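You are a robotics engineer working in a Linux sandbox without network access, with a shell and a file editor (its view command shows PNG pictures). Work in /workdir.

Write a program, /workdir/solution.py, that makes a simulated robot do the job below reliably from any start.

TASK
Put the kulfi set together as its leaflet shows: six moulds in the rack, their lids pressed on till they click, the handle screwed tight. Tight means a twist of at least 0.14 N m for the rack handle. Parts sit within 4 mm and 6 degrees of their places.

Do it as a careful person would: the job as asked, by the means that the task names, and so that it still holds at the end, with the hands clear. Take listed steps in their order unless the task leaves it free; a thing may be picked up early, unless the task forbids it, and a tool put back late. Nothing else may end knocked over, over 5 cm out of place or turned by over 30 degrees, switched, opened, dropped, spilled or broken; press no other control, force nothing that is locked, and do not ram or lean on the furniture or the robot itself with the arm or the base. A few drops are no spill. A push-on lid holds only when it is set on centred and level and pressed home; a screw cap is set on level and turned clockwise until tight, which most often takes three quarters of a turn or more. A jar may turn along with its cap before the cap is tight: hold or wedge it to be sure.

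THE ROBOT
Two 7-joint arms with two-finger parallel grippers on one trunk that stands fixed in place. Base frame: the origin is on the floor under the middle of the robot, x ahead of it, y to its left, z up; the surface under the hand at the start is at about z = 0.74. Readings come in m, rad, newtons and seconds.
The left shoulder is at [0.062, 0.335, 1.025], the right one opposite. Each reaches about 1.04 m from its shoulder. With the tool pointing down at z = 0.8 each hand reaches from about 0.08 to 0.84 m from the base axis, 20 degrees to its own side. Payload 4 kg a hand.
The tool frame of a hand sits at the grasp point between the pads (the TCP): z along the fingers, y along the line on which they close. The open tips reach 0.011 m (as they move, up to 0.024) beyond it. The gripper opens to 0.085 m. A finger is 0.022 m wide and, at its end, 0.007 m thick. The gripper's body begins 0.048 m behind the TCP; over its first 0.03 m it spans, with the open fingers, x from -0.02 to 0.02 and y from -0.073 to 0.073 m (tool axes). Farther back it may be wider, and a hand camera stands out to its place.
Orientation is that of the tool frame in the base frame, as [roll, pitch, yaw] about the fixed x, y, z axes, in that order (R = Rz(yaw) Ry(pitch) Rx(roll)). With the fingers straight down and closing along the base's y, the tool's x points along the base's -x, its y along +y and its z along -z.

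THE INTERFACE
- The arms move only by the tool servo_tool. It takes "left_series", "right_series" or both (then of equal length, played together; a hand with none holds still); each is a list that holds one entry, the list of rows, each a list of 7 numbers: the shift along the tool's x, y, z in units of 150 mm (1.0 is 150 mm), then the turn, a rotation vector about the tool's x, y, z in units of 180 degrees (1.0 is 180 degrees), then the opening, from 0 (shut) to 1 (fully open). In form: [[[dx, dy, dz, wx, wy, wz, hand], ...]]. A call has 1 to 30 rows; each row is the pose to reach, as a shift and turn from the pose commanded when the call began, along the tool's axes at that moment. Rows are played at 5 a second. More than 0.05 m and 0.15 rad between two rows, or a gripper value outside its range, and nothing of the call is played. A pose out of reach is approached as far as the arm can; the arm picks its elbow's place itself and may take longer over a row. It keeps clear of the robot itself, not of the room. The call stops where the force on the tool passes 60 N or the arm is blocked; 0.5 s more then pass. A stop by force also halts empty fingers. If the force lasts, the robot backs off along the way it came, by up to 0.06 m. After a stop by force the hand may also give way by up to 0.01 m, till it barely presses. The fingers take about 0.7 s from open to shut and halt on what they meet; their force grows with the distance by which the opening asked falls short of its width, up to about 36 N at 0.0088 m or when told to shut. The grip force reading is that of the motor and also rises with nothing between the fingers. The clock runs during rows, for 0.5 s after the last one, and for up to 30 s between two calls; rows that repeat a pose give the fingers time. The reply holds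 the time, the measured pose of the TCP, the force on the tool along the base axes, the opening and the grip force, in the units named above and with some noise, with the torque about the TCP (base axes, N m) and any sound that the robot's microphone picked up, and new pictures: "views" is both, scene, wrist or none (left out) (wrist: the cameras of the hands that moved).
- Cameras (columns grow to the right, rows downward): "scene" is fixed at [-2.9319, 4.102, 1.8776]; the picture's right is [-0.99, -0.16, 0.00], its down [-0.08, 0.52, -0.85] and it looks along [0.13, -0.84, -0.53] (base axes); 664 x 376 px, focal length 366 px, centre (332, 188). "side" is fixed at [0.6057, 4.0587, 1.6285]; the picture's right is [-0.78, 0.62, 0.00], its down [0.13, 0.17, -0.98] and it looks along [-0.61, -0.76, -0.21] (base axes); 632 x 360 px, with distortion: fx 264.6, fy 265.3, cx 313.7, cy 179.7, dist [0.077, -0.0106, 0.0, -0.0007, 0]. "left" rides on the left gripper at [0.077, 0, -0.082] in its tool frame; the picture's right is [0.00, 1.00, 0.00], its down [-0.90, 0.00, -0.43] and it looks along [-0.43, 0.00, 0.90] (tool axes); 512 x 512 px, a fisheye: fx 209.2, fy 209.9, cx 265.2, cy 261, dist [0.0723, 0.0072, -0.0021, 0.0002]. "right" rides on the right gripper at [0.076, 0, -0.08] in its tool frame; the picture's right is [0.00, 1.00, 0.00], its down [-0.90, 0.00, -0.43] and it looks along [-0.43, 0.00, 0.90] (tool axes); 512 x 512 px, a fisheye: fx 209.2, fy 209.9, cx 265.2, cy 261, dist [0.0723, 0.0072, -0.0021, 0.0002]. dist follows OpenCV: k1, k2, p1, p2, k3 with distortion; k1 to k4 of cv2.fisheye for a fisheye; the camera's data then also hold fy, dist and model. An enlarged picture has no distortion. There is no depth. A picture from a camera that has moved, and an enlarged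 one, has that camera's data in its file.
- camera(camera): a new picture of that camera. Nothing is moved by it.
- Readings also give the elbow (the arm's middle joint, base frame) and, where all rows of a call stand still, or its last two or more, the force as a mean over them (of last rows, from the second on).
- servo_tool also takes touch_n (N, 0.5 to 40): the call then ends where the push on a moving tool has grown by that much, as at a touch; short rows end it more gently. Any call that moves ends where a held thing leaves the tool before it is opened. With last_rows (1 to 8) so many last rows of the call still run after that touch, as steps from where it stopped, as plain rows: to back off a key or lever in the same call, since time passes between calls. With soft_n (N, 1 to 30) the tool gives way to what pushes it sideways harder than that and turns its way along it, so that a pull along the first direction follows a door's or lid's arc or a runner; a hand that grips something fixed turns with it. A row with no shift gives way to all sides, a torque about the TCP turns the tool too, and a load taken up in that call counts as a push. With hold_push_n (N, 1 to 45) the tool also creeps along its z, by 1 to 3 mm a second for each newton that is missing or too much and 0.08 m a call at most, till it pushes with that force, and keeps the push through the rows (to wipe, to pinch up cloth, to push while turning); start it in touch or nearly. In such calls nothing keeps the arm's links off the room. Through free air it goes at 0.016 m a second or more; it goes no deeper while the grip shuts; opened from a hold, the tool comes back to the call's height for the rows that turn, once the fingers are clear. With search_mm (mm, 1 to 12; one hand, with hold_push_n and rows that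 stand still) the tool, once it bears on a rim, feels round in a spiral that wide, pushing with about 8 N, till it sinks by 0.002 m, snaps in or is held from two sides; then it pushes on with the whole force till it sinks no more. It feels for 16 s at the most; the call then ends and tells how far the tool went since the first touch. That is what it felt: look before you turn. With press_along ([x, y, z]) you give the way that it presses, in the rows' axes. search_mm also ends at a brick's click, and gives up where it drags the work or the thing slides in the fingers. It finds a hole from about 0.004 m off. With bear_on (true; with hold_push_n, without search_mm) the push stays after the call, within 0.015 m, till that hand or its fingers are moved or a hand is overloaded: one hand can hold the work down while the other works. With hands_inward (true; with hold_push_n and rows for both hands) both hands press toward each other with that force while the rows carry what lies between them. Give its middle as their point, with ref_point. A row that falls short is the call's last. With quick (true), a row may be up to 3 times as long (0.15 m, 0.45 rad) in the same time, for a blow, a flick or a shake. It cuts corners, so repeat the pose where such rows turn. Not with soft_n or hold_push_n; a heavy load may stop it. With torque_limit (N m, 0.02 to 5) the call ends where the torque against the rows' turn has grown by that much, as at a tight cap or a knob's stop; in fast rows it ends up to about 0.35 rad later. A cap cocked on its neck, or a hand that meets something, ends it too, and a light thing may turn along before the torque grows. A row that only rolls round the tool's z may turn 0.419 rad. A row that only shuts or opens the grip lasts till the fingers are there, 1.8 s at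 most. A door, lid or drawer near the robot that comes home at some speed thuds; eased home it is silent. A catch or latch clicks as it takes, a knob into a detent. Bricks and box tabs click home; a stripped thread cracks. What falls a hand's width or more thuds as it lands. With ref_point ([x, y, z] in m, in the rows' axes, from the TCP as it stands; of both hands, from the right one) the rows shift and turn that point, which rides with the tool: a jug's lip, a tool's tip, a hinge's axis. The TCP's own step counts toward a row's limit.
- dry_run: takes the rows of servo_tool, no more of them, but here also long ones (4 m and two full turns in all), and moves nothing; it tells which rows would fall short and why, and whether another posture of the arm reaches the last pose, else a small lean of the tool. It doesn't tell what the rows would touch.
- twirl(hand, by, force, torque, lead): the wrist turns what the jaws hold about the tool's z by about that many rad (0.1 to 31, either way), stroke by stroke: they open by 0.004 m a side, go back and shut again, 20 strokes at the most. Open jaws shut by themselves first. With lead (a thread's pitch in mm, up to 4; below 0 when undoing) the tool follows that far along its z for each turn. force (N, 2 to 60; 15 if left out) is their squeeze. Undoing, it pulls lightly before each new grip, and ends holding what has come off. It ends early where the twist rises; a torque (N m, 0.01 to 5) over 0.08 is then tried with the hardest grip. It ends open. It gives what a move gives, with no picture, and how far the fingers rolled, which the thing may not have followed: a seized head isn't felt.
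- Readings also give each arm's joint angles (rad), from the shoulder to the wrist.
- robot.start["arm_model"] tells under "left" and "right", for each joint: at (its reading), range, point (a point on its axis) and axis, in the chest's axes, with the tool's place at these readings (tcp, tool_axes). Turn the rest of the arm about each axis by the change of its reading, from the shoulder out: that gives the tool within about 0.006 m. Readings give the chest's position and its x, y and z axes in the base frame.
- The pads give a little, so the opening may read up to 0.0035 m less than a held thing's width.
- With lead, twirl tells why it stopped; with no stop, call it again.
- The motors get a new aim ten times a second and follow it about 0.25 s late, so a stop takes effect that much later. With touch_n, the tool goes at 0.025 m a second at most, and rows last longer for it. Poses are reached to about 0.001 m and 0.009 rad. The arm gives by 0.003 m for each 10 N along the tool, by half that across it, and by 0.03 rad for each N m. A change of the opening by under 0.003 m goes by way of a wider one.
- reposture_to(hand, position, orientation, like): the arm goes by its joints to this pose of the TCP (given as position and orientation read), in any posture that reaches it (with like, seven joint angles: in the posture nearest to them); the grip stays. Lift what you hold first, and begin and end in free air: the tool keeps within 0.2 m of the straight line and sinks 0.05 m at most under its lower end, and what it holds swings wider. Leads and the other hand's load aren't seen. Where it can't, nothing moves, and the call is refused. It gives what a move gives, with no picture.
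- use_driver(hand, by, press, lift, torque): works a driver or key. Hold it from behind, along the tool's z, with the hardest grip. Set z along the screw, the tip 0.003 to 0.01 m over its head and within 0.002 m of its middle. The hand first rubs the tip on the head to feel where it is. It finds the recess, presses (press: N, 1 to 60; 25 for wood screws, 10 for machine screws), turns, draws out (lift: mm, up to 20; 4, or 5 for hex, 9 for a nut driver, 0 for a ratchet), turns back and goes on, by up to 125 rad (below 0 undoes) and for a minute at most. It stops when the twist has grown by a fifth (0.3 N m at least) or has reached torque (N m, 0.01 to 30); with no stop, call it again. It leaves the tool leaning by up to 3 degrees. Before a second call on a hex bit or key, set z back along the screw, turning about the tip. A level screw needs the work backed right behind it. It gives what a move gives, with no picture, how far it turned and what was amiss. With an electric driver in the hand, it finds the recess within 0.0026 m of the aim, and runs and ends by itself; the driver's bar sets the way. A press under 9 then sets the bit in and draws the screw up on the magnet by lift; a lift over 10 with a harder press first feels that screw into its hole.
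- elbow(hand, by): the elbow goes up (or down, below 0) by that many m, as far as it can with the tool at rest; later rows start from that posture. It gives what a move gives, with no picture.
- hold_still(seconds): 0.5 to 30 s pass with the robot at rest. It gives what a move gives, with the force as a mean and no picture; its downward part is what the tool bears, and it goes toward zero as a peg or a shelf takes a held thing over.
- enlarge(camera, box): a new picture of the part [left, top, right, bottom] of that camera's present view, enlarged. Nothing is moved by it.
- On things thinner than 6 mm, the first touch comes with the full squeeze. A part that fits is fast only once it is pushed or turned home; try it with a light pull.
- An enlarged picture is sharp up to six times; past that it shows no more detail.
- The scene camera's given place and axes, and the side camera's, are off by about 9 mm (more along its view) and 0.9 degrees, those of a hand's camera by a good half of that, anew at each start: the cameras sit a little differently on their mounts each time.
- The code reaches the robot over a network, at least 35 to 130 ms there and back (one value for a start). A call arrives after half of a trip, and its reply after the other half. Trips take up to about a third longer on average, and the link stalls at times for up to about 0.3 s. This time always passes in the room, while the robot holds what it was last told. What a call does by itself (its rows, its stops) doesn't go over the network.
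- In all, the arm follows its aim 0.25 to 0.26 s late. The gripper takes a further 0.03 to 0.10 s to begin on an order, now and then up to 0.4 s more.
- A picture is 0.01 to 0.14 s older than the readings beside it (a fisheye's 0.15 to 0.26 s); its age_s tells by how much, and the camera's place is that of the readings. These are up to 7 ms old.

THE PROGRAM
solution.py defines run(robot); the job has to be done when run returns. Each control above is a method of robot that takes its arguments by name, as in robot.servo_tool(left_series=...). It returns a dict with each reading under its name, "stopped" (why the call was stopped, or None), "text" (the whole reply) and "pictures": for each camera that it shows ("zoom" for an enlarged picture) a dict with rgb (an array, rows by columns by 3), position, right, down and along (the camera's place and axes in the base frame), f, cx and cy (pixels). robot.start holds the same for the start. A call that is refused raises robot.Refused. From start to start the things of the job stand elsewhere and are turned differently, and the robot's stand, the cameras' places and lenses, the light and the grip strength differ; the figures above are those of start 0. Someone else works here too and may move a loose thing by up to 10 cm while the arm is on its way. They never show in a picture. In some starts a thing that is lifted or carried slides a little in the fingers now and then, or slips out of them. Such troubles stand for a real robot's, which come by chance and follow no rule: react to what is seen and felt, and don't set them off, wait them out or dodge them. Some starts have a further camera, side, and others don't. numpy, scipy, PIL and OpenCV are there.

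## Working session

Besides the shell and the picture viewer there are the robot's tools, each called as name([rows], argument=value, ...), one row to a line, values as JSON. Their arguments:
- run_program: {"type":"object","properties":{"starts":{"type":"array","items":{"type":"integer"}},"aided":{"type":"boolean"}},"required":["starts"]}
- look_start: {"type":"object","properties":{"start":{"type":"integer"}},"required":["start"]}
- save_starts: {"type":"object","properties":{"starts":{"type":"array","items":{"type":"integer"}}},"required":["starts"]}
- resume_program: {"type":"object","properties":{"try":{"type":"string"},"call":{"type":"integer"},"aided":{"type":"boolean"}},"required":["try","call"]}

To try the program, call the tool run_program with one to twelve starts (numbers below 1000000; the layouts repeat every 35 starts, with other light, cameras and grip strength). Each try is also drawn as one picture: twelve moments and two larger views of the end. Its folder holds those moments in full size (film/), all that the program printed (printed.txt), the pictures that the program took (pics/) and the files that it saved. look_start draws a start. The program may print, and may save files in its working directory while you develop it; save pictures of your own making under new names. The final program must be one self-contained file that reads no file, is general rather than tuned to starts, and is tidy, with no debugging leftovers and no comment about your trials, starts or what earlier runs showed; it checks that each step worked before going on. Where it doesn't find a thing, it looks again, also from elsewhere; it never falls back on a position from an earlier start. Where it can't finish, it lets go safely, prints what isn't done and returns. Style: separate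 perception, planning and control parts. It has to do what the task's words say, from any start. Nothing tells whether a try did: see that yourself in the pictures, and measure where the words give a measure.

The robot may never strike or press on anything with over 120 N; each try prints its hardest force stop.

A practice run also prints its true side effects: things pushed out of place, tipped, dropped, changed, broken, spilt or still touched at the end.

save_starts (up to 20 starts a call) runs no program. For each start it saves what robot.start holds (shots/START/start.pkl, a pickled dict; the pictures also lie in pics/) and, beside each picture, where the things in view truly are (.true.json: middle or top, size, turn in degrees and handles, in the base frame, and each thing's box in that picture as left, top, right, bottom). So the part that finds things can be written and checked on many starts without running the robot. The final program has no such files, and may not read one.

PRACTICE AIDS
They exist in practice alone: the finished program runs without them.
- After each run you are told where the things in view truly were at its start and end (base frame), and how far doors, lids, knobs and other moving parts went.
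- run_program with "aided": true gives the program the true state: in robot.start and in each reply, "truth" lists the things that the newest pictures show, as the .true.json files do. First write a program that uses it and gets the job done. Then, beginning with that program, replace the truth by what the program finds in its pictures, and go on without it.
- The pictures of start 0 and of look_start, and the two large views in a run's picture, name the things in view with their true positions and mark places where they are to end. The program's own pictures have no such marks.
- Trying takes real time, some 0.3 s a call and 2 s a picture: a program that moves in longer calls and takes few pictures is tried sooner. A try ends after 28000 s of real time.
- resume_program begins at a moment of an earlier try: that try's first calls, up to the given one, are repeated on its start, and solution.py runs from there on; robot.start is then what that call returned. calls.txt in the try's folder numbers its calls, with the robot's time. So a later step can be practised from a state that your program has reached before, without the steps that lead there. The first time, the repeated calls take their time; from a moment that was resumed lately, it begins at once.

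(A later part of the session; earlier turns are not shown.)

```bash
cd /workdir && cat src/25_find.py
```

```text
def calibrate(views, rack):
    """The camera's mount that makes all these views of the bare rack agree, and the poorest view's support."""
    def rack_at(x):
        return standing("rack", *x[:3])

    def misses(x):
        rows = [np.sqrt(weights) * ((view.remount(x[3:]).project(rack_at(x).pose.place(local)) - edges) * normals).sum(1)
                for view, (local, edges, normals, weights) in zip(views, matches)]
        return np.concatenate([*rows, x[3:] / np.repeat([0.005, 0.01], 3)])

    x = np.r_[rack.pose.p[:2], heading_of(rack.pose.R[:, 0]), np.zeros(6)]
    racks = [fit([view.remount(x[3:])], [rack], [0.02, 0.02, 0, 0, 0, 0.08])[0] for view in views]
    racks = [fit([view], seen, [0.003, 0.003, 0.012, 0.02, 0.02, 0.03])[0][0] for view, seen in zip(views, racks)]
    for _ in range(3):
        matches = []
        for view, seen in zip(views, racks):
            points, ahead = outline(view, [seen])
            if len(points) < 50:
                return x[3:], rack, 0.0
            search = EdgeSearch(view, points, ahead, 3)
            offsets, weights = search.nearest(1.2)
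            matches.append((seen.pose.inverse().place(points), search.pixels + offsets[:, None] * search.normals,
                            search.normals, weights))
        x = least_squares(misses, x, x_scale=1e-3, loss="soft_l1", f_scale=0.5).x
        misses(x)
        racks = [rack_at(x)] * len(views)
    return x[3:], rack_at(x), min(match[3].mean() for match in matches)


# ---------------------------------------------------------------- the table seen from above

CELL = 0.002
GRID = np.stack(np.meshgrid(np.arange(0.16, 1.08, CELL), np.arange(-0.72, 0.50, CELL), indexing="ij"), -1)


class TopView:
    """Views laid flat at some height and blended; the steeper a view looks down on a cell, the more it counts.

    For each cell it holds the tone, the edge as edges_in gives it, and the sum of the views' weights.
    """

    def __init__(self, views, height):
        points, sums = np.dstack([GRID, np.full(GRID.shape[:2], TABLE + height)]), 0
        for view in views:
            shown = cv2.erode(view.shows(points[::4, ::4], 0.005).astype(np.uint8), None)
            shown = cv2.resize(shown, GRID.shape[1::-1], interpolation=cv2.INTER_NEAREST)
            weight, tone = np.float32(shown * unit(view.eye - points)[..., 2] ** 6), view.tone(points)
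            sums += weight[..., None] * np.dstack([tone, edges_in(tone), np.ones_like(weight)])
        self.weight = sums[..., 5]
        self.tone, self.edges = np.split(sums[..., :5] / (sums[..., 5:] + 0.005), [3], axis=2)


def edges_in(image):
    """The directions of an image's edges as unit vectors of the doubled angle, shorter where an edge is faint."""
    down, right = (cv2.Sobel(image, -1, *order) / 8 for order in ((0, 1), (1, 0)))
    doubled = np.dstack([(down ** 2 - right ** 2).sum(2), 2 * (down * right).sum(2)])
    return doubled / ((down ** 2 + right ** 2).sum(2, keepdims=True) + 0.03 ** 2)


def peaks(score, floor, count, apart):
    """The cells of the highest peaks of a map."""
    high = (score == ndimage.maximum_filter(score, int(apart / CELL))) & (score > floor)
    return [tuple(cell) for cell in np.argwhere(high)[np.argsort(-score[high])[:count]]]


def plan_of(part):
    """A part's edges as they are seen from far above: points and directions."""
    rings = []
    for piece in part.pieces(36):
        corners = cv2.convexHull(piece[:, :2].astype(np.float32), returnPoints=False)[:, 0]
        rings.append(strung(piece[corners] * [1, 1, 0], 0.001))
    return tuple(np.vstack(column) for column in zip(*rings))


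def at_cells(layer, points):
    """A map's values under these points."""
    cells = np.rint((points[..., :2] - GRID[0, 0]) / CELL).astype(int).clip(0, np.array(GRID.shape[:2]) - 1)
    return layer[cells[..., 0], cells[..., 1]]


def match_plan(edges, plan, step, span):
    """For each cell, how well the plan matches the edges there at the best of some headings, and that heading."""
    best, best_heading = np.zeros((2, *GRID.shape[:2]))
    x, y, columns, rows = cv2.boundingRect(edges.any(2).astype(np.uint8))
    window = np.s_[y:y + rows + 1, x:x + columns + 1]
    for heading in np.radians(np.arange(-span / 2, span / 2, step)):
        points, ahead = (column @ turn(heading * UP).T for column in plan)
        cells = np.rint(points[:, :2] / CELL).astype(int)
        half = np.abs(cells).max(0) + 2
        stencil = np.zeros((*(2 * half + 1), 2), np.float32)
        doubled = np.stack([ahead[:, 1] ** 2 - ahead[:, 0] ** 2, -2 * ahead[:, 0] * ahead[:, 1]], 1)
        np.add.at(stencil, tuple((cells + half).T), doubled / len(points))
        stencil = cv2.GaussianBlur(stencil, (0, 0), 0.6)
        score = sum(cv2.filter2D(edges[window][..., k], -1, stencil[..., k], borderType=cv2.BORDER_CONSTANT) for k in (0, 1))
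        best_heading[window][score > best[window]] = heading
        best[window] = np.maximum(best[window], score)
    return best, best_heading


def match_circle(top, radius):
    return match_plan(top.edges, circle(standing("rack", 0, 0), np.zeros(3), radius, 0.001)[:2], 1, 1)[0]


def steepest(views, point, count=2):
    """The views that look down on the point most steeply, among those that show it."""
    shown = [view for view in views if view.shows(point[None], 0.004)[0]]
    return sorted(shown, key=lambda view: -unit(view.eye - point)[2])[:count]


def find_wall(views):
    """The y of the dark seam where the table meets the wall on the right, or None."""
    top = TopView(views, 0)
    seam = ndimage.gaussian_filter(top.tone[..., 0], (3, 1.5), order=(0, 2))
    seam += 0.2 * ndimage.gaussian_filter(top.tone[..., 2], (3, 3), order=(0, 1))
    seam[ndimage.minimum_filter(top.weight, 9) < 0.02] = 0
    rows = (GRID[:, 0, 0] > 0.3) & (GRID[:, 0, 0] < 0.75)
    score = np.median(ndimage.maximum_filter1d(seam[rows], 3, axis=1), axis=0) * (GRID[0, :, 1] < -0.35)
    return GRID[0, score.argmax(), 1] if score.max() > 0.002 else None


def find_leaflet(views):
    """The leaflet's pose, from the straight edge of its foot with bare table before it and paper behind, or None."""
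    top = TopView(views, 0.003)
    along = np.arange(-LEAFLET_WIDTH / 2, LEAFLET_WIDTH / 2, 0.001)[:, None] * NORTH
    score, heading = match_plan(top.edges, (along, np.tile(NORTH, (len(along), 1))), 1, 20)
    paper = ndimage.uniform_filter(top.tone[..., 2].clip(0, 0.15), (7, int(LEAFLET_WIDTH / CELL)))
    score *= (np.roll(paper, -7, 0) - np.roll(paper, 9, 0)).clip(0) * (np.abs(GRID[..., 0] - 0.8) < 0.2) * (GRID[..., 1] < 0.2)
    cells = peaks(score, 0.01, 1, 0.05)
    return Pose(np.array([*GRID[cells[0]], TABLE]), turn(heading[cells[0]] * UP)) if cells else None


def on_leaflet(leaflet, points):
    """Which of these points lie where the leaflet stands or where it hides the table."""
    if leaflet is None:
        return np.zeros(points.shape[:-1], bool)
    x, y, _ = np.moveaxis(leaflet.inverse().place(points), -1, 0)
    return (x > -0.008) & (np.abs(y) < LEAFLET_WIDTH / 2 + 0.01 + 0.15 * x)


# ---------------------------------------------------------------- finding the parts

WHITE = (-0.09, 0.2)    # the redness and blueness of white against the table
LID_HUES = {"green": (-0.45, 0.12), "yellow": (0.15, 0.2), "pink": (1.38, 0.1)}    # each with its least strength
SET = {"mould": 6, "green lid": 2, "yellow lid": 2, "pink lid": 2, "handle": 1}
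# The share of a part's outline that must lie on edges: where it is expected, to be worth a close look, to be certain.
SEEN, LIKELY, SURE = 0.38, 0.45, 0.55


def likeness(tone, colour):
    """How clearly a tone has a lid's hue, which glare leaves as it is; less than 0 where it doesn't."""
    (hue, least), (red, blue) = LID_HUES[colour], tone[1:] - WHITE
    return red * np.sin(hue) - blue * np.cos(hue) - 3 * abs(red * np.cos(hue) + blue * np.sin(hue)) - least


def tones_in(views, part):
    """For each view that shows the part, the low, middle and high tones inside its outline."""
    points = part.pieces(16)[0]
    points = points.mean(0) + 0.55 * (points - points.mean(0))
    tones = [view.tone(points[None])[0][view.shows(points)] for view in views]
    return [np.percentile(inside, [20, 50, 80], axis=0) for inside in tones if len(inside) >= 8]


def colour_of(views, part):
    """The lid colour that shows best inside the part's outline in any of the views, or ""."""
    return max([(0, "")] + [(likeness(tone, colour), colour) for _, tone, _ in tones_in(views, part)
                            for colour in COLOURS])[1]


def looks_like(views, part):
    """Whether the tones inside a part's outline fit its kind: even and of no other colour, or grey to black."""
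    for low, tone, high in tones_in(views, part)[:1]:
        if part.kind == "lid":
            even = high[0] - low[0] < (0.5 if part.pose.axis[2] > 0.9 else 1.5)
            return even and colour_of(views, part) in ("", part.colour)
        return abs(tone[1]) < 0.2 and tone[2] > (0.04 if part.kind == "handle" and tone[0] > -1.3 else -0.12)
    return False


def shows_hollow(view, lid):
    """Whether a flat lid has its open side up. Its wall then makes edges inside the rim; its top has but a dimple."""
    face = lid.middle + LID_HEIGHT / 2 * np.sign(lid.pose.axis[2]) * lid.pose.axis
    spokes = face + (level(SPINS) @ lid.pose.R.T)[:, None] * np.arange(0.002, 0.018, 0.001)[:, None]
    tones = view.tone(spokes)[..., 0]
    return np.median(np.ptp(tones[:, 9:], axis=1) - np.ptp(tones[:, :7], axis=1)) > 0.06


def refit(views, part, reach, covers=()):
    """The part as it rests within that reach of where it was, and its support; 0 if it looks wrong on the table."""
    if abs(part.pose.axis[2]) > 0.9:
        (part,), support = fit(views, [part], [reach, reach, 0, 0, 0, 0], covers=covers)
        if part.kind == "lid" and support and shows_hollow(views[0], part) != (part.pose.axis[2] < 0):
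            part = upturned(part)
    else:
        axes = axes_from(UP, part.pose.axis)
        (part,), support = fit(views, [part], [2 * reach, reach, 0, 0, 0, 30 * reach], axes, covers=covers)
    return part, support * (part.middle[2] > TABLE + PLATE_HEIGHT or looks_like(views, part))


def refit_load(view):
    """The view's load as the fingers really hold it. It counts as slid only where that fits clearly better."""
    tool, pivot, best, bar = view.tool, view.tool.place(0.013 * UP), view.load, 0
    load, view = view.load.moved(tool), View(view.picture, view.mount, tool, view.width, view.table)
    for shift, swing, least in ((0.003, 0.04, SEEN), (0.008, 0.15, 0.6), (0.012, 0.5, 0.68)):
        (part,), _ = fit([view], [load], [shift, 0.0015, shift, 0.02, swing, 0.02], tool.R, pivot)
        (part,), support = fit([view], [part], [0.001, 0.001, 0.001, 0.01, 0.02, 0.01], tool.R, pivot)
        if support > max(least, bar):
            print("   load", round(support, 2), ((part.middle - load.middle) @ tool.R * 1000).round(1), np.degrees((part.pose.axis - load.pose.axis) @ tool.R).round(1))  # dev
            best, bar = part.moved(tool.inverse()), support + 0.06
        if bar > 0.9:
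            break
    return best


def refit_rack(views, rack, reach):
    """The rack within that reach of where it was, and its support. What it holds may lean, so the plate decides."""
    (plate, *held), rough = fit(views, rack.parts(), [reach, reach, 0, 0, 0, 10 * reach], pivot=rack.plate.pose.p)
    (plate,), fine = fit(views, [plate], [0.0015, 0.0015, 0, 0, 0, 0.01], covers=held)
    return replace(rack, plate=plate), max(rough, fine)


def refit_seat(view, rack, kind, hole=None):
    """That part in its place on the rack, where it may lean a little about its foot, and its support."""
    if kind == "handle":
        part, others, play = rack.handle or rack.seat(kind), replace(rack, turned=None), [0.001, 0.001, 0.002, 0.04, 0.04, 0]
    else:
        part, others, play = rack.seat(kind, hole), rack.filled(hole, ""), [0.0005, 0.0005, 0.0005, 0.025, 0.025, 0]
    foot = (rack.seat("mould", hole) if kind == "lid" else part).pose.p
    (part,), support = fit([view], [part], play, pivot=foot, covers=others.parts())
    return part, support


def read_rack(view, rack):
    """The rack with what the view clearly shows in its holes and on its stud; else with what was there before."""
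    for hole in range(6):
        supports = {kind: refit_seat(view, rack, kind, hole)[1] for kind in ("mould", "lid")}
        print("   hole", hole, *np.round(list(supports.values()), 2), repr(rack.holes[hole]), end=";")  # dev
        if max(supports.values()) > SURE:
            rack = rack.filled(hole, max(supports, key=supports.get))
    support = refit_seat(view, rack, "handle")[1]
    print("   handle", round(support, 2), rack.handle is not None)  # dev
    return replace(rack, turned=(rack.turned or 0.0) if support > (SEEN if rack.handle else SURE) else None)


def first_moved(view, scene, spot):
    """A thing of the set near the spot that the view doesn't show where it was, or None."""
    for part in scene.loose:
        covers = [other for other in scene.parts() if other is not part]
        if np.linalg.norm(part.middle - spot) > 0.2 or not view.shows(part.pieces(12)[0]).mean() > 0.8:
            continue
        if share_in_sight(view, part, covers) > 0.8:
            support = fit([view], [part], [0.004, 0.004, 0, 0, 0, 0], covers=covers)[1]
            print("      near", part.name, round(support, 2)) if support < 0.55 else 0  # dev
            if support < 0.3:
                return part
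    if np.linalg.norm(scene.rack.plate.pose.p - spot) < 0.28 and view.shows(scene.rack.plate.pieces(24)[0]).mean() > 0.5:
        support = refit_rack([view], scene.rack, 0.003)[1]
        print("      near rack", round(support, 2)) if support < 0.55 else 0  # dev
        if support < 0.3:
            return scene.rack.plate
    return None


def find_rack(views, former):
    """The rack that was formerly so, as the view shows it that shows it best, or None."""
    rings = {"": (PLATE_HEIGHT, HOLE_RADIUS), "mould": (MOULD_SEAT + MOULD_LENGTH, MOULD_RADIUS),
             "lid": (LID_SEAT + LID_HEIGHT, LID_RADIUS)}
    found = []
    for view in views:
        rim = match_circle(TopView([view], PLATE_HEIGHT), PLATE_RADIUS)
        cells = peaks(rim, 0.15, 2, 0.05)
        maps = {content: ndimage.maximum_filter(match_circle(TopView([view], rings[content][0]), rings[content][1]), 3)
                for content in set(former.holes) if cells}
        for cell, spin in product(cells, np.radians(np.arange(-30, 30, 1.5))):
            draft = standing("rack", *GRID[cell], heading_of(former.plate.pose.R[:, 0]) + spin)
            scores = [at_cells(maps[content], draft.pose.place(hole_offset(hole))) for hole, content in enumerate(former.holes)]
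            found.append((rim[cell] * np.mean(scores), view, draft))
    quality, view, draft = max(found, key=lambda entry: entry[0], default=(0, None, None))
    drafts = [([view], replace(former, plate=draft), SEEN if quality > 0.15 else SURE)] if draft else []
    drafts += [([view], former, SURE) for view in steepest(views, former.plate.along(LID_SEAT))]
    fits = [(*refit_rack(seen, draft, 0.004), least) for seen, draft, least in drafts]
    print("   rack quality", round(quality, 2), [round(f[1], 2) for f in fits])  # dev
    return max((entry for entry in fits if entry[1] > entry[2]), key=lambda entry: entry[1], default=[None])[0]


def work_area(scene):
    """The cells where loose parts may be."""
    points = np.dstack([GRID, np.full(GRID.shape[:2], TABLE)])
    return ((GRID[..., 0] > 0.19) & (GRID[..., 1] > scene.wall) & (GRID[..., 1] < 0.43) & ~on_leaflet(scene.leaflet, points)
            & (np.linalg.norm(points - scene.rack.plate.pose.p, axis=2) > PLATE_RADIUS))


def drafts_by_plan(top, area, shape, span, floor, count):
    """Likely places of a shape, which is a part that rests at the origin."""
    score, heading = match_plan(top.edges, plan_of(shape), min(10, span), span)
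    return [shape.moved(Pose(np.array([*GRID[cell], 0]), turn(heading[cell] * UP)))
            for cell in peaks(score * area, floor, count, 0.014)]


def foreign(tone):
    """Where a tone isn't that of the table, in light or in shade."""
    return (np.abs(tone[..., 1]) > 0.12) | (tone[..., 2] > 0.08) | (tone[..., 2] < -0.25)


def stands_alone(top, part):
    """Whether there is bare table round most of the part."""
    points, _ = plan_of(part)
    ring = points + 0.014 * unit(points - points.mean(0))
    return np.mean(~foreign(at_cells(top.tone, ring)) & (at_cells(top.weight, ring) > 0.02)) > 0.5


def missing(scene, loads):
    """How many parts of each name are neither in the scene nor in a hand."""
    names = [part.name for part in [*scene.parts(), *loads]]
    return {name: count - names.count(name) for name, count in SET.items() if count > names.count(name)}


def find_on_table(views, scene, wanted):
    """Parts of these names that may lie or stand on the table, each with its support."""
    low, high, area = TopView(views, 0.013), TopView(views, HANDLE_LENGTH - 0.004), work_area(scene)
    searches = [(low, standing("lid", 0, 0), 1, 0.2, 16), (low, lying("lid", 0, 0, 0), 180, 0.3, 10),
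                (high, standing("handle", 0, 0), 1, 0.1, 30), (low, lying("handle", 0, 0, 0), 360, 0.3, 10),
                (low, lying("mould", 0, 0, 0), 360, 0.22, 24), (low, upturned(standing("mould", 0, 0)), 1, 0.2, 24)]
    drafts = [draft for top, shape, *limits in searches if any(shape.kind in name for name in wanted)
              for draft in drafts_by_plan(top, area, shape, *limits)]
    found = []
    for draft in scene.loose + drafts:
        seen = steepest(views, draft.middle, 3)
        draft = replace(draft, colour=colour_of(seen, draft) if draft.kind == "lid" else "")
        if draft.name in wanted and stands_alone(low, draft) and looks_like(seen, draft):
            found.append(refit(seen[:2], draft, 0.006, scene.rack.parts()))
    return found


def stray_edges(view, known):
    """The edges in a view that the known parts don't account for, thinned to lines."""
    ridges = cv2.Canny(np.uint8(64 * np.log((view.image + 8) / 8)), 2.5, 2.5, L2gradient=True)
    for pixel in view.project(outline(view, known, spacing=0.001)[0]):
        cv2.circle(ridges, np.rint(pixel).astype(int).tolist(), 3, 0, -1)
    return edges_in(np.log(view.image + 8)) * (ridges[..., None] > 0)


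def sketch(kind):
    """A few points on the sides and rims of a part that is seen from its y, about its middle.

    Returns them with the edge's direction at each and the way that its rim faces: 1 up, -1 down, 0 on a side.
    """
    rows = []
    for piece in SHAPES[kind]:
        heights, radii = np.transpose(piece)
        for height, side in product(np.arange(heights[0] + 0.005, heights[-1], 0.01), (-1, 1)):
            rows.append([side * np.interp(height, heights, radii), 0, height, *UP, 0])
        for (height, radius), facing in ((piece[0], -1), (piece[-1], 1)):
            for x, y, _ in level(np.arange(0.3, 2 * np.pi, 0.01 / radius)) if radius > 0.01 else []:
                rows.append([radius * x, radius * y, height, -y, x, 0, facing])
    rows = np.array(rows)
    return rows[:, :3] - Part(kind, Pose(np.zeros(3))).middle, rows[:, 3:6], rows[:, 6]


def rate_poses(view, edges, kind, poses):
    """For poses that come as rows (middle, axis): how long a stretch of the outline lies on edges, and how long it is."""
    points, ahead, facing = sketch(kind)
    middles, axes = poses[:, None, :3], poses[:, None, 3:]
    across = unit(np.cross(middles - view.eye, axes))
    frames = np.hstack([across, np.cross(across, axes), axes])
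    pixels = view.project(middles + points @ frames)
    right, down = np.moveaxis(view.project(middles + (points + 0.001 * ahead) @ frames) - pixels, 2, 0)
    shown = (facing * ((view.eye - middles) * axes).sum(2) >= 0) | (points[:, 1] > 0)
    lengths, under = np.hypot(right, down) + 1e-6, view.sample(pixels, edges)
    votes = (under[..., 0] * (right ** 2 - down ** 2) - under[..., 1] * 2 * right * down) / lengths
    return np.stack([(votes * shown).sum(1), (lengths * shown).sum(1)], 1)


def drafts_by_chance(views, known, centre, kind):
    """Likely poses round the centre of a part that may lie in any way. Random ones are bred, the best with the most care."""
    random, edges = np.random.default_rng(0), [stray_edges(view, known) for view in views]
    poses = np.hstack([centre + random.uniform(-1, 1, (150000, 3)) * [0.12, 0.12, 0.05], random.normal(size=(150000, 3))])
    for blur, count in ((0.005, 3000), (0.004, 2000), (0.003, 1000), (0.002, 500), (0.0015, 300), (0.001, 200)):
        poses[:, 3:], sums = unit(poses[:, 3:]), 0
        for view, sharp in zip(views, edges):
            pixels = blur * view.picture["f"] / np.linalg.norm(view.eye - centre)
            blurred = cv2.GaussianBlur(sharp, (0, 0), pixels) * np.float32(2.5 * pixels)
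            blurred /= np.linalg.norm(blurred, axis=2, keepdims=True).clip(1)
            sums += np.vstack([rate_poses(view, blurred, kind, some) for some in np.array_split(poses, 40)])
        poses = poses[np.argsort(-sums[:, 0] / (sums[:, 1] + 6 * len(views)))]
        cells = np.floor(poses / blur / np.repeat([3, 100], 3))
        best = poses[np.sort(np.unique(cells, axis=0, return_index=True)[1])[:count]]
        poses = np.vstack([best, *(best + blur * random.normal(size=(29, *best.shape)) * [0.7, 0.7, 1.5, 30, 30, 30])])
    apart = np.triu(cdist(*[best * np.repeat([1, 0.025], 3)] * 2) < 0.012, 1).sum(0) == 0
    return [sloping(kind, pose[:3], heading_of(pose[3:]), np.arcsin(pose[5])) for pose in best[apart][:6]]


def find_on_rack(views, scene, wanted):
    """Parts of these names that may have fallen onto the rack or against it, each with its support."""
    def refitted(part, reach):
        axes = axes_from(part.pose.axis, UP + 0.1 * EAST)
        (part,), support = fit(views, [part], [reach] * 3 + [30 * reach] * 2 + [0], axes, covers=scene.parts())
        return part, support

    found = []
    for kind in sorted({name.split()[-1] for name in wanted}):
        for draft in drafts_by_chance(views, scene.parts(), scene.rack.plate.along(0.08), kind):
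            part, support = refitted(refitted(draft, 0.004)[0], 0.0015)
            part = replace(part, colour=colour_of(views, part) if kind == "lid" else "")
            print("      on rack", part.name, (part.middle - scene.rack.plate.pose.p).round(3), part.pose.axis.round(2), round(support, 2), round(share_in_sight(views[0], part, scene.parts()), 2)) if support > 0.45 else 0  # dev
            if (part.name in wanted and share_in_sight(views[0], part, scene.parts()) > 0.4
                    and not any(coincide(part, other) for other in scene.parts())):
                found.append((part, support))
    return found


def likeliest(found, scene, wanted):
    """Of parts that come with their support, as many as are wanted of each name; and those of them that are certain."""
    def likelihood(part, support):
        among_clutter = part.middle[1] > 0.24 or part.middle[0] > 0.88
        return support - 0.1 * among_clutter - 0.15 * sum(coincide(part, other) for other in scene.doubted)

    chosen, certain = [], []
    for part, support in sorted(found, key=lambda pair: -likelihood(*pair)):
        print("     ", part.name, part.middle.round(3), round(support, 2)) if support > .3 and globals().get("VERB") else 0  # dev
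        spare = wanted[part.name] - sum(other.name == part.name for other in chosen)
        if support > LIKELY and spare and not any(overlap(part, other) for other in chosen):
            chosen.append(part)
            certain += [part] * int(likelihood(part, support) > SURE)
    return chosen, certain


def find_clutter(views, scene):
    """Places (x, y, top) of all else that stands near the parts; it is taken to be as high as the pan support."""
    points = np.dstack([GRID, np.full(GRID.shape[:2], TABLE + 0.005)])[::5, ::5]
    weights, odd = np.zeros((2, len(views), *points.shape[:2]))
    for k, view in enumerate(views):
        top = TopView([view], 0.005)
        tone = cv2.medianBlur(np.ascontiguousarray(top.tone), 3)
        weights[k], odd[k] = top.weight[::5, ::5], cv2.dilate(foreign(tone).astype(np.uint8), None)[::5, ::5]
        for piece in [piece for part in scene.parts() for piece in part.pieces(16)]:
            footed = np.vstack([piece, piece * [1, 1, 0] + TABLE * UP])
            weights[k, hidden_by(view, hull_of(view, footed), points, 0.01)] = 0
    there = ((weights * odd).sum(0) > 0.6 * weights.sum(0) + 0.01) & (points[..., 1] > scene.wall + 0.02)
    there &= ~on_leaflet(scene.leaflet, points)
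    there &= np.min([np.linalg.norm(points - part.middle, axis=2) for part in scene.parts()], 0) < 0.2
    rays = np.array([view.eye for view in views])[weights.argmax(0)[there]] - points[there]
    return np.vstack([points[there] + rays / rays[:, 2:] * rise for rise in (0.015, 0.055)])
```

```bash
cd /workdir && cat src/30_plan.py
```

```text
# ======================================================================================
# Planning
# ======================================================================================

TRAVEL_FLOOR = TABLE + 0.11    # on its way, a hand and its load stay above all that stands on the table
CAMERA_IN_TOOL, SIGHT_IN_TOOL = np.array([0.077, 0, -0.082]), unit([-0.27, 0, 0.96])
PEERING_LEAN = np.radians(48)
MAST = np.array([0.02, 0.0, 0.09, 1.6])
LEAST_WRIST_BEND, MOST_ELBOW_BEND = 0.15, 2.48    # beyond these the robot may swing its elbow out
NEAREST_LEAFLET, NEAREST_WALL = 0.80, -0.48    # assumed until they have been seen


class Kinematics:
    """An arm as the robot describes it. Postures come in rows of seven joint angles."""

    def __init__(self, model, chest):
        self.at, self.limits = np.array(model["at"]), np.array(model["range"])
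        self.limits[5, 0] = LEAST_WRIST_BEND
        self.limits[3, 1] = min(self.limits[3, 1], MOST_ELBOW_BEND)
        self.axes, self.points = unit(model["axis"]), np.array(model["point"]) + chest
        self.tool = Pose(np.array(model["tcp"]) + chest, Rotation.from_matrix(np.array(model["tool_axes"]).T).as_matrix())
        tcp, self.stretched, points, axes = (column[0] for column in self.forward(np.zeros((1, 7))))
        self.signs, self.shoulder = np.sign(axes.sum(1)), points[1]
        self.upper_arm, self.forearm, self.hand = np.diff([*points[[1, 3, 5], 2], tcp[2]])

    def forward(self, q):
        """For each posture the tool's place and axes, and each joint's place and axis."""
        spins = turn(((q - self.at)[..., None] * self.axes).reshape(-1, 3)).reshape(-1, 7, 3, 3)
        R, shift = np.tile(np.eye(3), (len(q), 1, 1)), np.zeros((len(q), 3))
        points, axes = [], []
        for j in range(7):
            points.append(R @ self.points[j] + shift)
            axes.append(R @ self.axes[j])
            R = R @ spins[:, j]
            shift = points[-1] - R @ self.points[j]
        return R @ self.tool.p + shift, R @ self.tool.R, np.stack(points, 1), np.stack(axes, 1)

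    def pose(self, posture):
        return Pose(*(column[0] for column in self.forward(posture[None])[:2]))

    def settle(self, q, pose):
        """The postures in which the robot's own servo would reach that nearby pose, and their misses."""
        for _ in range(4):
            p, R, points, axes = self.forward(q)
            J = np.concatenate([np.cross(axes, p[:, None] - points), axes], 2)
            miss = np.hstack([pose.p - p, Rotation.from_matrix(pose.R @ R.transpose(0, 2, 1)).as_rotvec()])
            q = q + (J @ np.linalg.solve(J.transpose(0, 2, 1) @ J + 1e-5 * np.eye(6), miss[..., None]))[..., 0]
        return q, np.abs(miss).max(1)

    def reaches(self, pose):
        span = np.linalg.norm(pose.p - self.hand * pose.axis - self.shoulder)
        return 0.27 < span < self.upper_arm + self.forearm - 0.008

    def postures(self, pose):
        """Postures that come close to the pose, with the elbow swung to various sides."""
        def euler(M):
            return np.stack([np.arctan2(M[:, 1, 2], M[:, 0, 2]), np.arccos(M[:, 2, 2].clip(-1, 1)),
                             np.arctan2(M[:, 2, 1], -M[:, 2, 0])], 1)

        if not self.reaches(pose):
            return np.zeros((0, 7))
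        line = pose.p - self.hand * pose.axis - self.shoulder
        span, swivels = np.linalg.norm(line), np.linspace(-1.4, 1.4, 15)
        lift = np.arccos((self.upper_arm ** 2 + span ** 2 - self.forearm ** 2) / (2 * self.upper_arm * span))
        upper = (np.sin(lift) * level(swivels) + np.cos(lift) * UP) @ axes_from(line, UP).T
        fore = unit(line - self.upper_arm * upper)
        hinge = unit(np.cross(upper, fore))
        shoulder = np.stack([np.cross(hinge, upper), hinge, upper], 2)
        wrist = np.stack([np.cross(hinge, fore), hinge, fore], 1) @ pose.R @ self.stretched.T
        bend = np.arccos((upper * fore).sum(1))
        q = np.column_stack([euler(shoulder), bend, euler(wrist)]) * self.signs
        return q[self.slack(q) > 0.1]

    def slack(self, q):
        return np.minimum(q - self.limits[:, 0], self.limits[:, 1] - q).min(-1)

    def balls(self, q):
        """Balls that cover the arm from the shoulder to the gripper's base: their middles and radii."""
        p, R, points, _ = self.forward(q)
        knots = [points[:, 1], points[:, 3], points[:, 5], p - 0.19 * R[:, :, 2]]
        middles = [a + share * (b - a) for a, b, count in zip(knots, knots[1:], (7, 6, 3))
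                   for share in np.arange(1, count + 1) / count]
        return np.stack(middles, 1), np.repeat([0.07, 0.08, 0.054, 0.06, 0.048], [6, 1, 5, 1, 3])

    def envelope(self, posture, width):
        """Balls (x, y, z, radius) that cover the whole arm with its hand."""
        middles, radii = self.balls(posture[None])
        groups = [(middles[0], radii), (self.shoulder - np.outer([0, 0.1, 0.2], UP), 0.07),
                  (self.pose(posture).place(hand_points(round(width, 3))[::2]), 0.003)]
        return np.vstack([np.column_stack(np.broadcast_arrays(*points.T, radius)) for points, radius in groups])


@lru_cache
def hand_points(width):
    """Points on the surface of a hand that is open to that width, in the tool frame."""
    points = []
    for box in np.vstack([finger_boxes(width), WRIST_BOXES]):
        low, high = box[0::2], box[1::2]
        grid = np.array(list(product(*[np.linspace(a, b, int((b - a) / 0.014) + 2) for a, b in zip(low, high)])))
        points.append(grid[((grid == low) | (grid == high)).any(1)])
    return np.vstack(points)


class Space:
    """What an arm has to keep clear of: the things of the scene, the mast and some balls of the other arm.

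    The parts of the set may be counted on to give way by so much.
    """

    def __init__(self, scene, balls, without=None, give=0.0):
        parts = [posts_of(part) - give * np.array([0, 0, 1, 0.5]) for part in scene.parts() if part is not without]
        self.posts = np.vstack([MAST, np.insert(scene.clutter, 2, 0.008, axis=1), *parts])
        self.wall = NEAREST_WALL if scene.wall is None else scene.wall - 0.004
        self.leaflet, self.balls = scene.leaflet, balls

    def gaps(self, points):
        """The distance of each point from the nearest thing above the table; negative inside of one."""
        flat = points.reshape(-1, 3)
        low, high = flat.min(0), flat.max(0)
        x, y, z = self.leaflet.inverse().place(flat).T if self.leaflet else (flat - [NEAREST_LEAFLET, 0, TABLE]).T
        beside = np.abs(y) - (LEAFLET_WIDTH / 2 if self.leaflet else np.inf)
        gap = np.maximum.reduce([z * np.sin(LEAFLET_LEAN) - x * np.cos(LEAFLET_LEAN), beside, z - LEAFLET_HEIGHT])
        gap = np.minimum(gap, flat[:, 1] - self.wall)
        posts = self.posts[(np.linalg.norm(self.posts[:, :2] - self.posts[:, :2].clip(low[:2], high[:2]), axis=1)
                            < self.posts[:, 2] + 0.08) & (self.posts[:, 3] > low[2] - 0.08)]
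        balls = self.balls[np.linalg.norm(self.balls[:, :3] - self.balls[:, :3].clip(low, high), axis=1)
                           < self.balls[:, 3] + 0.1]
        to_posts = np.maximum(cdist(flat[:, :2], posts[:, :2]) - posts[:, 2], flat[:, 2:] - posts[:, 3])
        to_balls = cdist(flat, balls[:, :3]) - balls[:, 3] - 0.02
        gap = np.column_stack([gap, to_posts, to_balls]).min(1)
        return gap.reshape(points.shape[:-1])


@dataclass(eq=False)
class Approach:
    """A way to bring the tool to a goal: by the joints to the lookout, and on in straight lines by way of the hover."""
    goal: Pose
    hover: Pose
    lookout: Pose
    cost: float
    posture: np.ndarray = None
    choice: object = None


class Planner:
    """Plans for one arm, from its present posture, with a hand that is open to some width and may carry a load.

    The whim is a function that gives a random cost, so that a plan that has failed isn't simply made again.
    """

    def __init__(self, kinematics, posture, space, width, load, whim):
        self.kinematics, self.posture, self.space, self.whim = kinematics, posture, space, whim
        self.hand = hand_points(round(width, 3))
        self.beyond_tips = self.hand[:, 2] < fingertip(width) - 0.005
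        self.carried = np.vstack([self.hand, *load.pieces(12)]) if load else self.hand

    def hand_gap(self, tool):
        points = tool.place(self.hand)
        return self.space.gaps(points).min() if points[self.beyond_tips, 2].min() > TABLE + 0.001 else -1.0

    def arm_gaps(self, q):
        middles, radii = self.kinematics.balls(q)
        return (np.minimum(self.space.gaps(middles), middles[..., 2] - TABLE - 0.05) - radii).min(1)

    def strain(self, q):
        """How awkward postures are: far from here, twisted, near a limit or near a thing."""
        return (0.15 * np.abs(q - self.posture).max(1) + 0.04 * (q[:, 0::2] ** 2).sum(1)
                + 0.05 / self.kinematics.slack(q).clip(0.02) + 0.006 / self.arm_gaps(q).clip(0.0005))

    def raised(self, tool):
        return tool.shifted(UP * max(0, TRAVEL_FLOOR + 0.012 - tool.place(self.carried)[:, 2].min()))

    def follow(self, q, poses, margin=0.002):
        """The postures after straight moves through these poses, and which of them stay clear all the way."""
        good = np.ones(len(q), bool)
        for start, end in zip(poses, poses[1:]):
            count = int(max(np.linalg.norm(end.p - start.p) / 0.04, start.angle_to(end) / 0.2)) + 1
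            for share in np.arange(1, count + 1) / count:
                pose = start.toward(end, share)
                q, miss = self.kinematics.settle(q, pose)
                good &= (miss < 0.001) & (self.kinematics.slack(q) > 0.06) & (self.arm_gaps(q) > 0)
                good &= self.hand_gap(pose) > margin
        return q, good

    def can_follow(self, posture, poses):
        return self.follow(posture[None], [self.kinematics.pose(posture), *poses], 0.0003)[1][0]

    def approaches(self, goals, stand_off=0.0):
        """The workable approaches to goals that come as (tool pose, cost, choice), the cheapest first."""
        drafts = []
        for goal, cost, choice in goals:
            hover = self.raised(goal.shifted(-stand_off * goal.axis))
            if not (self.kinematics.reaches(goal) and self.kinematics.reaches(hover)):
                continue
            gap, q = self.hand_gap(goal), self.kinematics.postures(goal)
            if gap > 0.0025 and len(q):
                cost += 0.003 / gap + self.strain(q).min() + self.whim()
                drafts.append(Approach(goal, hover, self.raised(peering(hover)), cost, choice=choice))
        for draft in sorted(drafts, key=lambda draft: draft.cost):
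            at_goal, _ = self.kinematics.settle(self.kinematics.postures(draft.goal), draft.goal)
            entry = draft.goal.shifted(0.03 * upward(draft.goal.R[:, 1]))
            outside, good = self.follow(at_goal, [draft.goal, entry, draft.hover, draft.lookout])
            good &= (self.arm_gaps(at_goal) > 0.005) & (self.arm_gaps(outside) > 0.005)
            if good.any():
                yield replace(draft, posture=outside[good][(self.strain(at_goal) + self.strain(outside))[good].argmin()])

    def best(self, goals, stand_off=0.0):
        return next(self.approaches(goals, stand_off), None)

    def room(self, q):
        """How much more room than it needs for travelling the arm has in each posture."""
        p, R, _, _ = self.kinematics.forward(q)
        points = p[:, None] + self.carried[::3] @ R.transpose(0, 2, 1)
        hand = np.minimum(self.space.gaps(points) - 0.012, points[..., 2] - TRAVEL_FLOOR).min(1)
        return np.minimum(hand, self.arm_gaps(q) - 0.005)

    def route(self, goal, random):
        """Postures that lead to that one, each in a straight line of the joints from the last, or None."""
        def line(a, b):
            return np.linspace(a, b, 3 + int(np.abs(b - a).sum() / 0.08))

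        def length(way):
            return np.abs(np.diff([self.posture, *way], axis=0)).max(1).sum() + 0.4 * len(way)

        def legs(a, b):
            """The robot only keeps to the joints' line where the tool stays near its own straight line."""
            p = self.kinematics.forward(line(a, b))[0]
            stray = np.linalg.norm(p - np.linspace(p[0], p[-1], len(p)), axis=1).max()
            if stray < 0.12 and p[:, 2].min() > min(p[0, 2], p[-1, 2]) - 0.03:
                return [b]
            return legs(a, (a + b) / 2) + legs((a + b) / 2, b)

        ends = np.array([self.posture, goal])
        least = min(0, *(np.maximum(self.room(ends), [-1, -0.012]) - 0.001))
        lifted = [self.kinematics.settle(end[None], self.kinematics.pose(end).shifted([-0.02, 0, 0.06]))[0][0]
                  for end in ends]
        vias = [ends.mean(0) + random.normal(0, spread, 7) for spread in np.linspace(0.1, 0.8, 150)]
        ways = [[*first, *middle, *last, goal] for first in ([], lifted[:1]) for last in ([], lifted[1:])
                for middle in [[], *[[via] for via in vias]]]
        verdicts = {}
        for way in sorted(ways, key=length):
            pairs = list(zip([self.posture, *way], way))
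            for a, b in pairs:
                key = (a.tobytes(), b.tobytes())
                if key not in verdicts:
                    verdicts[key] = self.kinematics.slack(b) > 0.05 and self.room(line(a, b)).min() >= least
                if not verdicts[key]:
                    break
            else:
                return [leg for a, b in pairs for leg in legs(a, b)]
        return None


# ---------------------------------------------------------------- goals for the tool

def leaning(heading, lean, roll=0.0):
    """Tool axes with the fingers leaning from straight down toward that heading; unrolled, the camera is on top."""
    fingers = np.sin(lean) * level(heading) - np.cos(lean) * UP
    return axes_from(fingers, level(heading) + UP * np.sin(lean)) @ turn(roll * UP)


def peering(tool):
    """The tool's pose, tipped down if need be till the camera sees past the fingers what lies under them."""
    excess = max(0, np.arccos(np.clip(-tool.axis[2], -1, 1)) - PEERING_LEAN)
    return tool.turned(excess * unit(np.cross(UP, tool.axis)), tool.p)


def viewpoint(target, axes, distance):
    return Pose(target - axes @ (CAMERA_IN_TOOL + distance * SIGHT_IN_TOOL), axes)


def viewpoints(target, distance, slant_cost=3.0):
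    """Goals from which the camera sees the target; those that look straight down cost least."""
    for heading, lean, roll in product(np.radians(range(-90, 91, 30)), np.radians([0, 15, 30, 45]), (-0.7, 0, 0.7)):
        axes = leaning(heading, lean, roll)
        yield viewpoint(target, axes, distance), slant_cost * (1 + (axes @ SIGHT_IN_TOOL)[2]), None


def varied_approaches(planner, target, nearest, count):
    """Approaches to views of the target that differ as much as can be in direction, roll and distance."""
    easy = [approach for distance in (nearest, nearest + 0.06)
            for approach, _ in zip(planner.approaches(viewpoints(target, distance, 0.5)), range(36))]
    chosen = sorted(easy, key=lambda approach: approach.cost)[:1]
    easy = [approach for approach in easy if np.abs(approach.posture - chosen[0].posture).max() < 1.7]
    while easy and len(chosen) < count:
        chosen.append(max(easy, key=lambda approach: min(
            approach.goal.angle_to(other.goal) + np.arccos(0.9999 * approach.goal.axis @ other.goal.axis)
            + 3 * np.linalg.norm(approach.goal.p - other.goal.p) for other in chosen)))
    return chosen


@dataclass(frozen=True)
class Grasp:
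    """How a kind of part is held. A slant is the angle between the fingers and the part's axis, seen from its top;
    with a negative one the hand is rolled over, so that its camera is below. Each slant comes with a cost.
    The fingers open by the play beyond the part's width, stay higher than usual by the lift,
    and may nudge other parts aside by the give."""
    height: float
    width: float
    stand_off: float
    slants: dict
    play: float = 0.02
    lift: float = 0.0
    give: float = 0.0

    def opening(self, closing=EAST):
        """How far the fingers open; less where they close along a sloping line and so come nearer to the table."""
        return self.width + (self.play if abs(closing[2]) < 0.1 else TIGHT_PLAY)

    @property
    def ajar(self):
        return self.width + 0.009


GRASPS = {
    "mould": Grasp(0.076, 0.0337, 0.0, {48: 2, 56: 1.5, 64: 0, 72: 0, 80: 0.1, 90: 0.2, 100: 0.3, 110: 0.5, 120: 0.8, 132: 1.2,
                                        -56: 0.6, -72: 0.6, -90: 0.7, -105: 0.9, -120: 1.3}),
    "lid": Grasp(0.0075, 0.0426, 0.08, {0: 0, 10: 0, 20: 0.1, 28: 0.2, 36: 0.3, 45: 0.5, 132: 1, 180: 6,
                                        -15: 0.6, -30: 0.8, -45: 1, -132: 1.5}),
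    "handle": Grasp(0.074, 0.0315, 0.10, {0: 0, 10: 0, 20: 0.1, 28: 0.2, 36: 0.3, 45: 0.5, 56: 0.8, 68: 1.2, 80: 1.5, 95: 2,
                                          110: 2, 125: 2, -15: 0.6, -30: 0.8, -56: 1.3, -110: 2.5}),
}
THIN_PLACES = {"mould": [(0.05, 0.030), (0.035, 0.0255), (0.02, 0.021)], "lid": [], "handle": [(0.038, 0.0115)]}    # heights and widths
DROP_IN = {"mould": 0.065, "lid": 0.02, "handle": 0.045}    # the last stretch into a part's place, which leads straight down
PICK_STAND_OFF, TIGHT_PLAY = 0.08, 0.0105
PRESSING_WIDTH, PRESSING_GAP, RUN_UP = 0.002, 0.005, 0.02
HOME_SPOT = (0.5, -0.1)    # where both hands work best


def grasp_tiers(kind, on_rack):
    """Lists of grasps, to be tried in turn. After the usual one come those for a part that is hemmed in: with the fingers
    opened less, less deep, or across a thinner place. On the rack they may at last brush the moulds, which have some play."""
    usual = GRASPS[kind]
    across = {slant: cost + 1 for slant, cost in usual.slants.items() if abs(abs(slant) - 90) < 23}
    thin = [replace(usual, height=height, width=width, slants=across) for height, width in THIN_PLACES[kind]]
    spare = [replace(grasp, play=TIGHT_PLAY, lift=lift) for grasp in [usual, *thin] for lift in (0, 0.004, 0.008)]
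    return [[usual], spare] + [[replace(grasp, give=give) for grasp in spare] for give in (0.004, 0.008) if on_rack]


def places_for(rack, part):
    """Where on the rack a part may go, as (place, cost, hole); far holes are filled first."""
    if part.kind == "handle":
        return [(rack.seat("handle"), 0, None)]
    free = "" if part.kind == "mould" else "mould"
    seats = [(rack.seat(part.kind, hole), hole) for hole, content in enumerate(rack.holes) if content == free]
    return [(seat, 8 * (rack.plate.pose.p[0] - seat.pose.p[0]), hole) for seat, hole in seats if seat.name == part.name]


def resting_places(space, part):
    """Free places near the robot where a part can be put down to be gripped anew, as (place, cost, None)."""
    spots = np.array(list(product(np.arange(0.38, 0.63, 0.02), np.arange(-0.30, 0.13, 0.02), [TABLE])))
    gaps = np.linalg.norm(spots[:, None, :2] - space.posts[:, :2], axis=2) - space.posts[:, 2]
    costs = 0.1 / (gaps.min(1) - 0.045).clip(0.001, 0.06) + 2 * np.linalg.norm(spots[:, :2] - HOME_SPOT, axis=1)
    for _ in range(4):
        (x, y, _), cost = spots[costs.argmin()], costs.min()
        costs[np.linalg.norm(spots[:, :2] - [x, y], axis=1) < 0.07] = np.inf
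        if cost < 20 and part.kind != "mould":
            yield standing(part.kind, x, y, colour=part.colour), cost, None
        if cost < 20 and part.kind == "lid":
            yield upturned(standing(part.kind, x, y, colour=part.colour)), cost + 9, None
        for swing in np.radians([-80, -40, 0, 40, 80]) if cost < 20 else []:
            yield lying(part.kind, x, y, np.pi + swing, part.colour), cost + 3 + 0.2 * abs(swing), None


def upward(closing):
    """The way up that leads between the fingers."""
    return unit(UP - closing * closing[2])


def grip_on(part, grasp, slant, closing):
    """The tool's pose for gripping the part along that line, and how far it is raised to keep off what lies beneath."""
    axes = axes_from(part.pose.axis, np.cross(closing, part.pose.axis)) @ leaning(0.0, np.radians(slant))
    tool = Pose(part.along(grasp.height) - 0.013 * axes[:, 2], axes)
    tips = [[x, side * (width / 2 + 0.008), fingertip(width)]
            for x, side, width in product((-0.011, 0.011), (-1, 1), (grasp.width, grasp.opening(closing)))]
    raised = max(grasp.lift, TABLE + 0.0015 - tool.place(tips)[:, 2].min()) / upward(closing)[2]
    return tool.shifted(raised * upward(closing)), raised


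def closing_lines(part):
    """The lines across a part along which the fingers may close."""
    if abs(part.pose.axis[2]) > 0.7:
        return level(SPINS) @ part.pose.R.T
    spins = np.radians(np.add.outer([0, 180], [0, 10, 17, -10, -17]).ravel())
    return level(spins) @ axes_from(part.pose.axis, np.cross(part.pose.axis, UP)).T


def pick_goals(part, grasp, least_dip=0.6):
    """Goals for gripping a part with fingers that point down at least so much; the choice is (grasp, slant, closing line)."""
    for (slant, cost), closing in product(grasp.slants.items(), closing_lines(part)):
        tool, raised = grip_on(part, grasp, slant, closing)
        if tool.axis[2] < -least_dip:
            yield tool, cost + 3 * abs(closing[2]) + (raised / 0.009) ** 2, (grasp, slant, closing)


def load_at(part, slant):
    """A part as it is held at that slant, in the tool frame."""
    upright = replace(part, pose=Pose(UP))
    return upright.moved(grip_on(upright, GRASPS[part.kind], slant, NORTH)[0].inverse())


def tool_for(load, place):
    """The tool's pose that brings a load, given in the tool frame, to a place."""
    return place.pose @ load.pose.inverse()


def place_goals(load, places):
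    """Goals for places that come as (part, cost, choice); the load may be spun about its axis."""
    for (place, cost, choice), spin in product(places, SPINS):
        tool = tool_for(load, replace(place, pose=place.pose @ Pose(np.zeros(3), turn(spin * UP))))
        if tool.axis[2] < -0.1:
            yield tool, cost, choice


def corrected(goal, load, place):
    """The pose nearest to the goal that brings the load to the place."""
    axes = axes_from(place.pose.axis, goal.R @ load.pose.R[:, 0])
    return tool_for(load, replace(place, pose=Pose(place.pose.p, axes)))


def fingertips_over(point, heading, lean):
    """The tool's pose with the lower edge of the shut fingertips just over a point."""
    axes = leaning(heading, lean)
    return Pose(point + PRESSING_GAP * UP - axes @ [-0.011 * np.sign(lean), 0, fingertip(PRESSING_WIDTH)], axes)


def press_goals(lid):
    """Goals from which the fingertips can press on the middle of a lid."""
    for heading, lean in product(SPINS, np.radians([0, 15, 30, 45])):
        yield fingertips_over(lid.along(LID_HEIGHT), heading, lean), 3 * lean, None


def push_goals(space, part):
    """Goals from which the fingertips can push a part into the open; the choice is their shift."""
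    points = np.vstack(part.pieces(12))
    for way, length in product(level(SPINS + heading_of(part.pose.axis)), (0.04, 0.08)):
        gaps = space.gaps(points + np.linspace(0, length, 9)[:, None, None] * way).min(1)
        if gaps.min() < gaps[0] - 0.004 or gaps[-1] < gaps[0] + 0.004:
            continue
        behind = part.middle - (((part.middle - points) @ way).max() + RUN_UP) * way - 0.012 * UP
        cost = 60 * max(0, 0.05 - gaps[-1]) + 5 * np.linalg.norm((part.middle + length * way)[:2] - HOME_SPOT)
        for aside, heading, lean in product((0, -0.006, 0.006, -0.012, 0.012), SPINS[::2] + heading_of(way), (0, 0.3, 0.6)):
            start = np.maximum(behind + aside * np.cross(UP, way), [-np.inf, -np.inf, TABLE])
            yield fingertips_over(start, heading, lean), cost + 50 * abs(aside) + lean, (length + RUN_UP) * way


def holding_goals(rack):
    """Goals from which the fingertips can hold the plate's rim down, between two moulds, leaving room round the handle."""
    for gap, skew, lean in product(range(6), (-0.3, -0.15, 0, 0.15, 0.3), np.radians([42, 50, 58, 66])):
        outward = rack.plate.pose.R @ unit(hole_offset(gap + 0.5))
        point = rack.plate.along(PLATE_HEIGHT) + (PLATE_RADIUS - 0.008) * outward
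        yield fingertips_over(point, heading_of(-outward) + skew, lean), abs(skew) - 1.5 * lean, None


def spaced(start, end, step):
    """Even steps of at most that size, from just after the start to the end."""
    return np.linspace(start, end, int(abs(end - start) / step) + 2)[1:]


def screwed(pose, handle, angle):
    """A pose carried along by the handle as that is screwed in by an angle."""
    return pose.turned(-angle * UP, handle.pose.p).shifted(-UP * THREAD_LENGTH * angle / THREAD_ANGLE)


def plan_stroke(planner, handle):
    """The approach to the grip from which the handle can best be turned; its choice is (slant, closing line, sweep)."""
    grasp, strokes = GRASPS["handle"], []
    for slant in (0, 8, 16, 24, 32, 40):
        for approach in planner.approaches(pick_goals(handle, replace(grasp, slants={slant: 0})), grasp.stand_off):
            q, good = planner.follow(approach.posture[None], [approach.lookout, approach.hover, approach.goal])
            sweep = 0
            while good[0] and sweep < 3.1:
                q, good = planner.follow(q, [screwed(approach.goal, handle, sweep + more) for more in (0, 0.2)])
                good &= planner.strain(q) < planner.strain(approach.posture[None]) + 1.0
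                sweep += 0.2 * good[0]
            if sweep > 0.7:
                strokes.append(replace(approach, choice=(*approach.choice[1:], sweep - 0.2), cost=approach.cost + 5 / sweep))
        if any(stroke.choice[2] > 2.3 for stroke in strokes):
            break
    return min(strokes, key=lambda stroke: stroke.cost, default=None)
```

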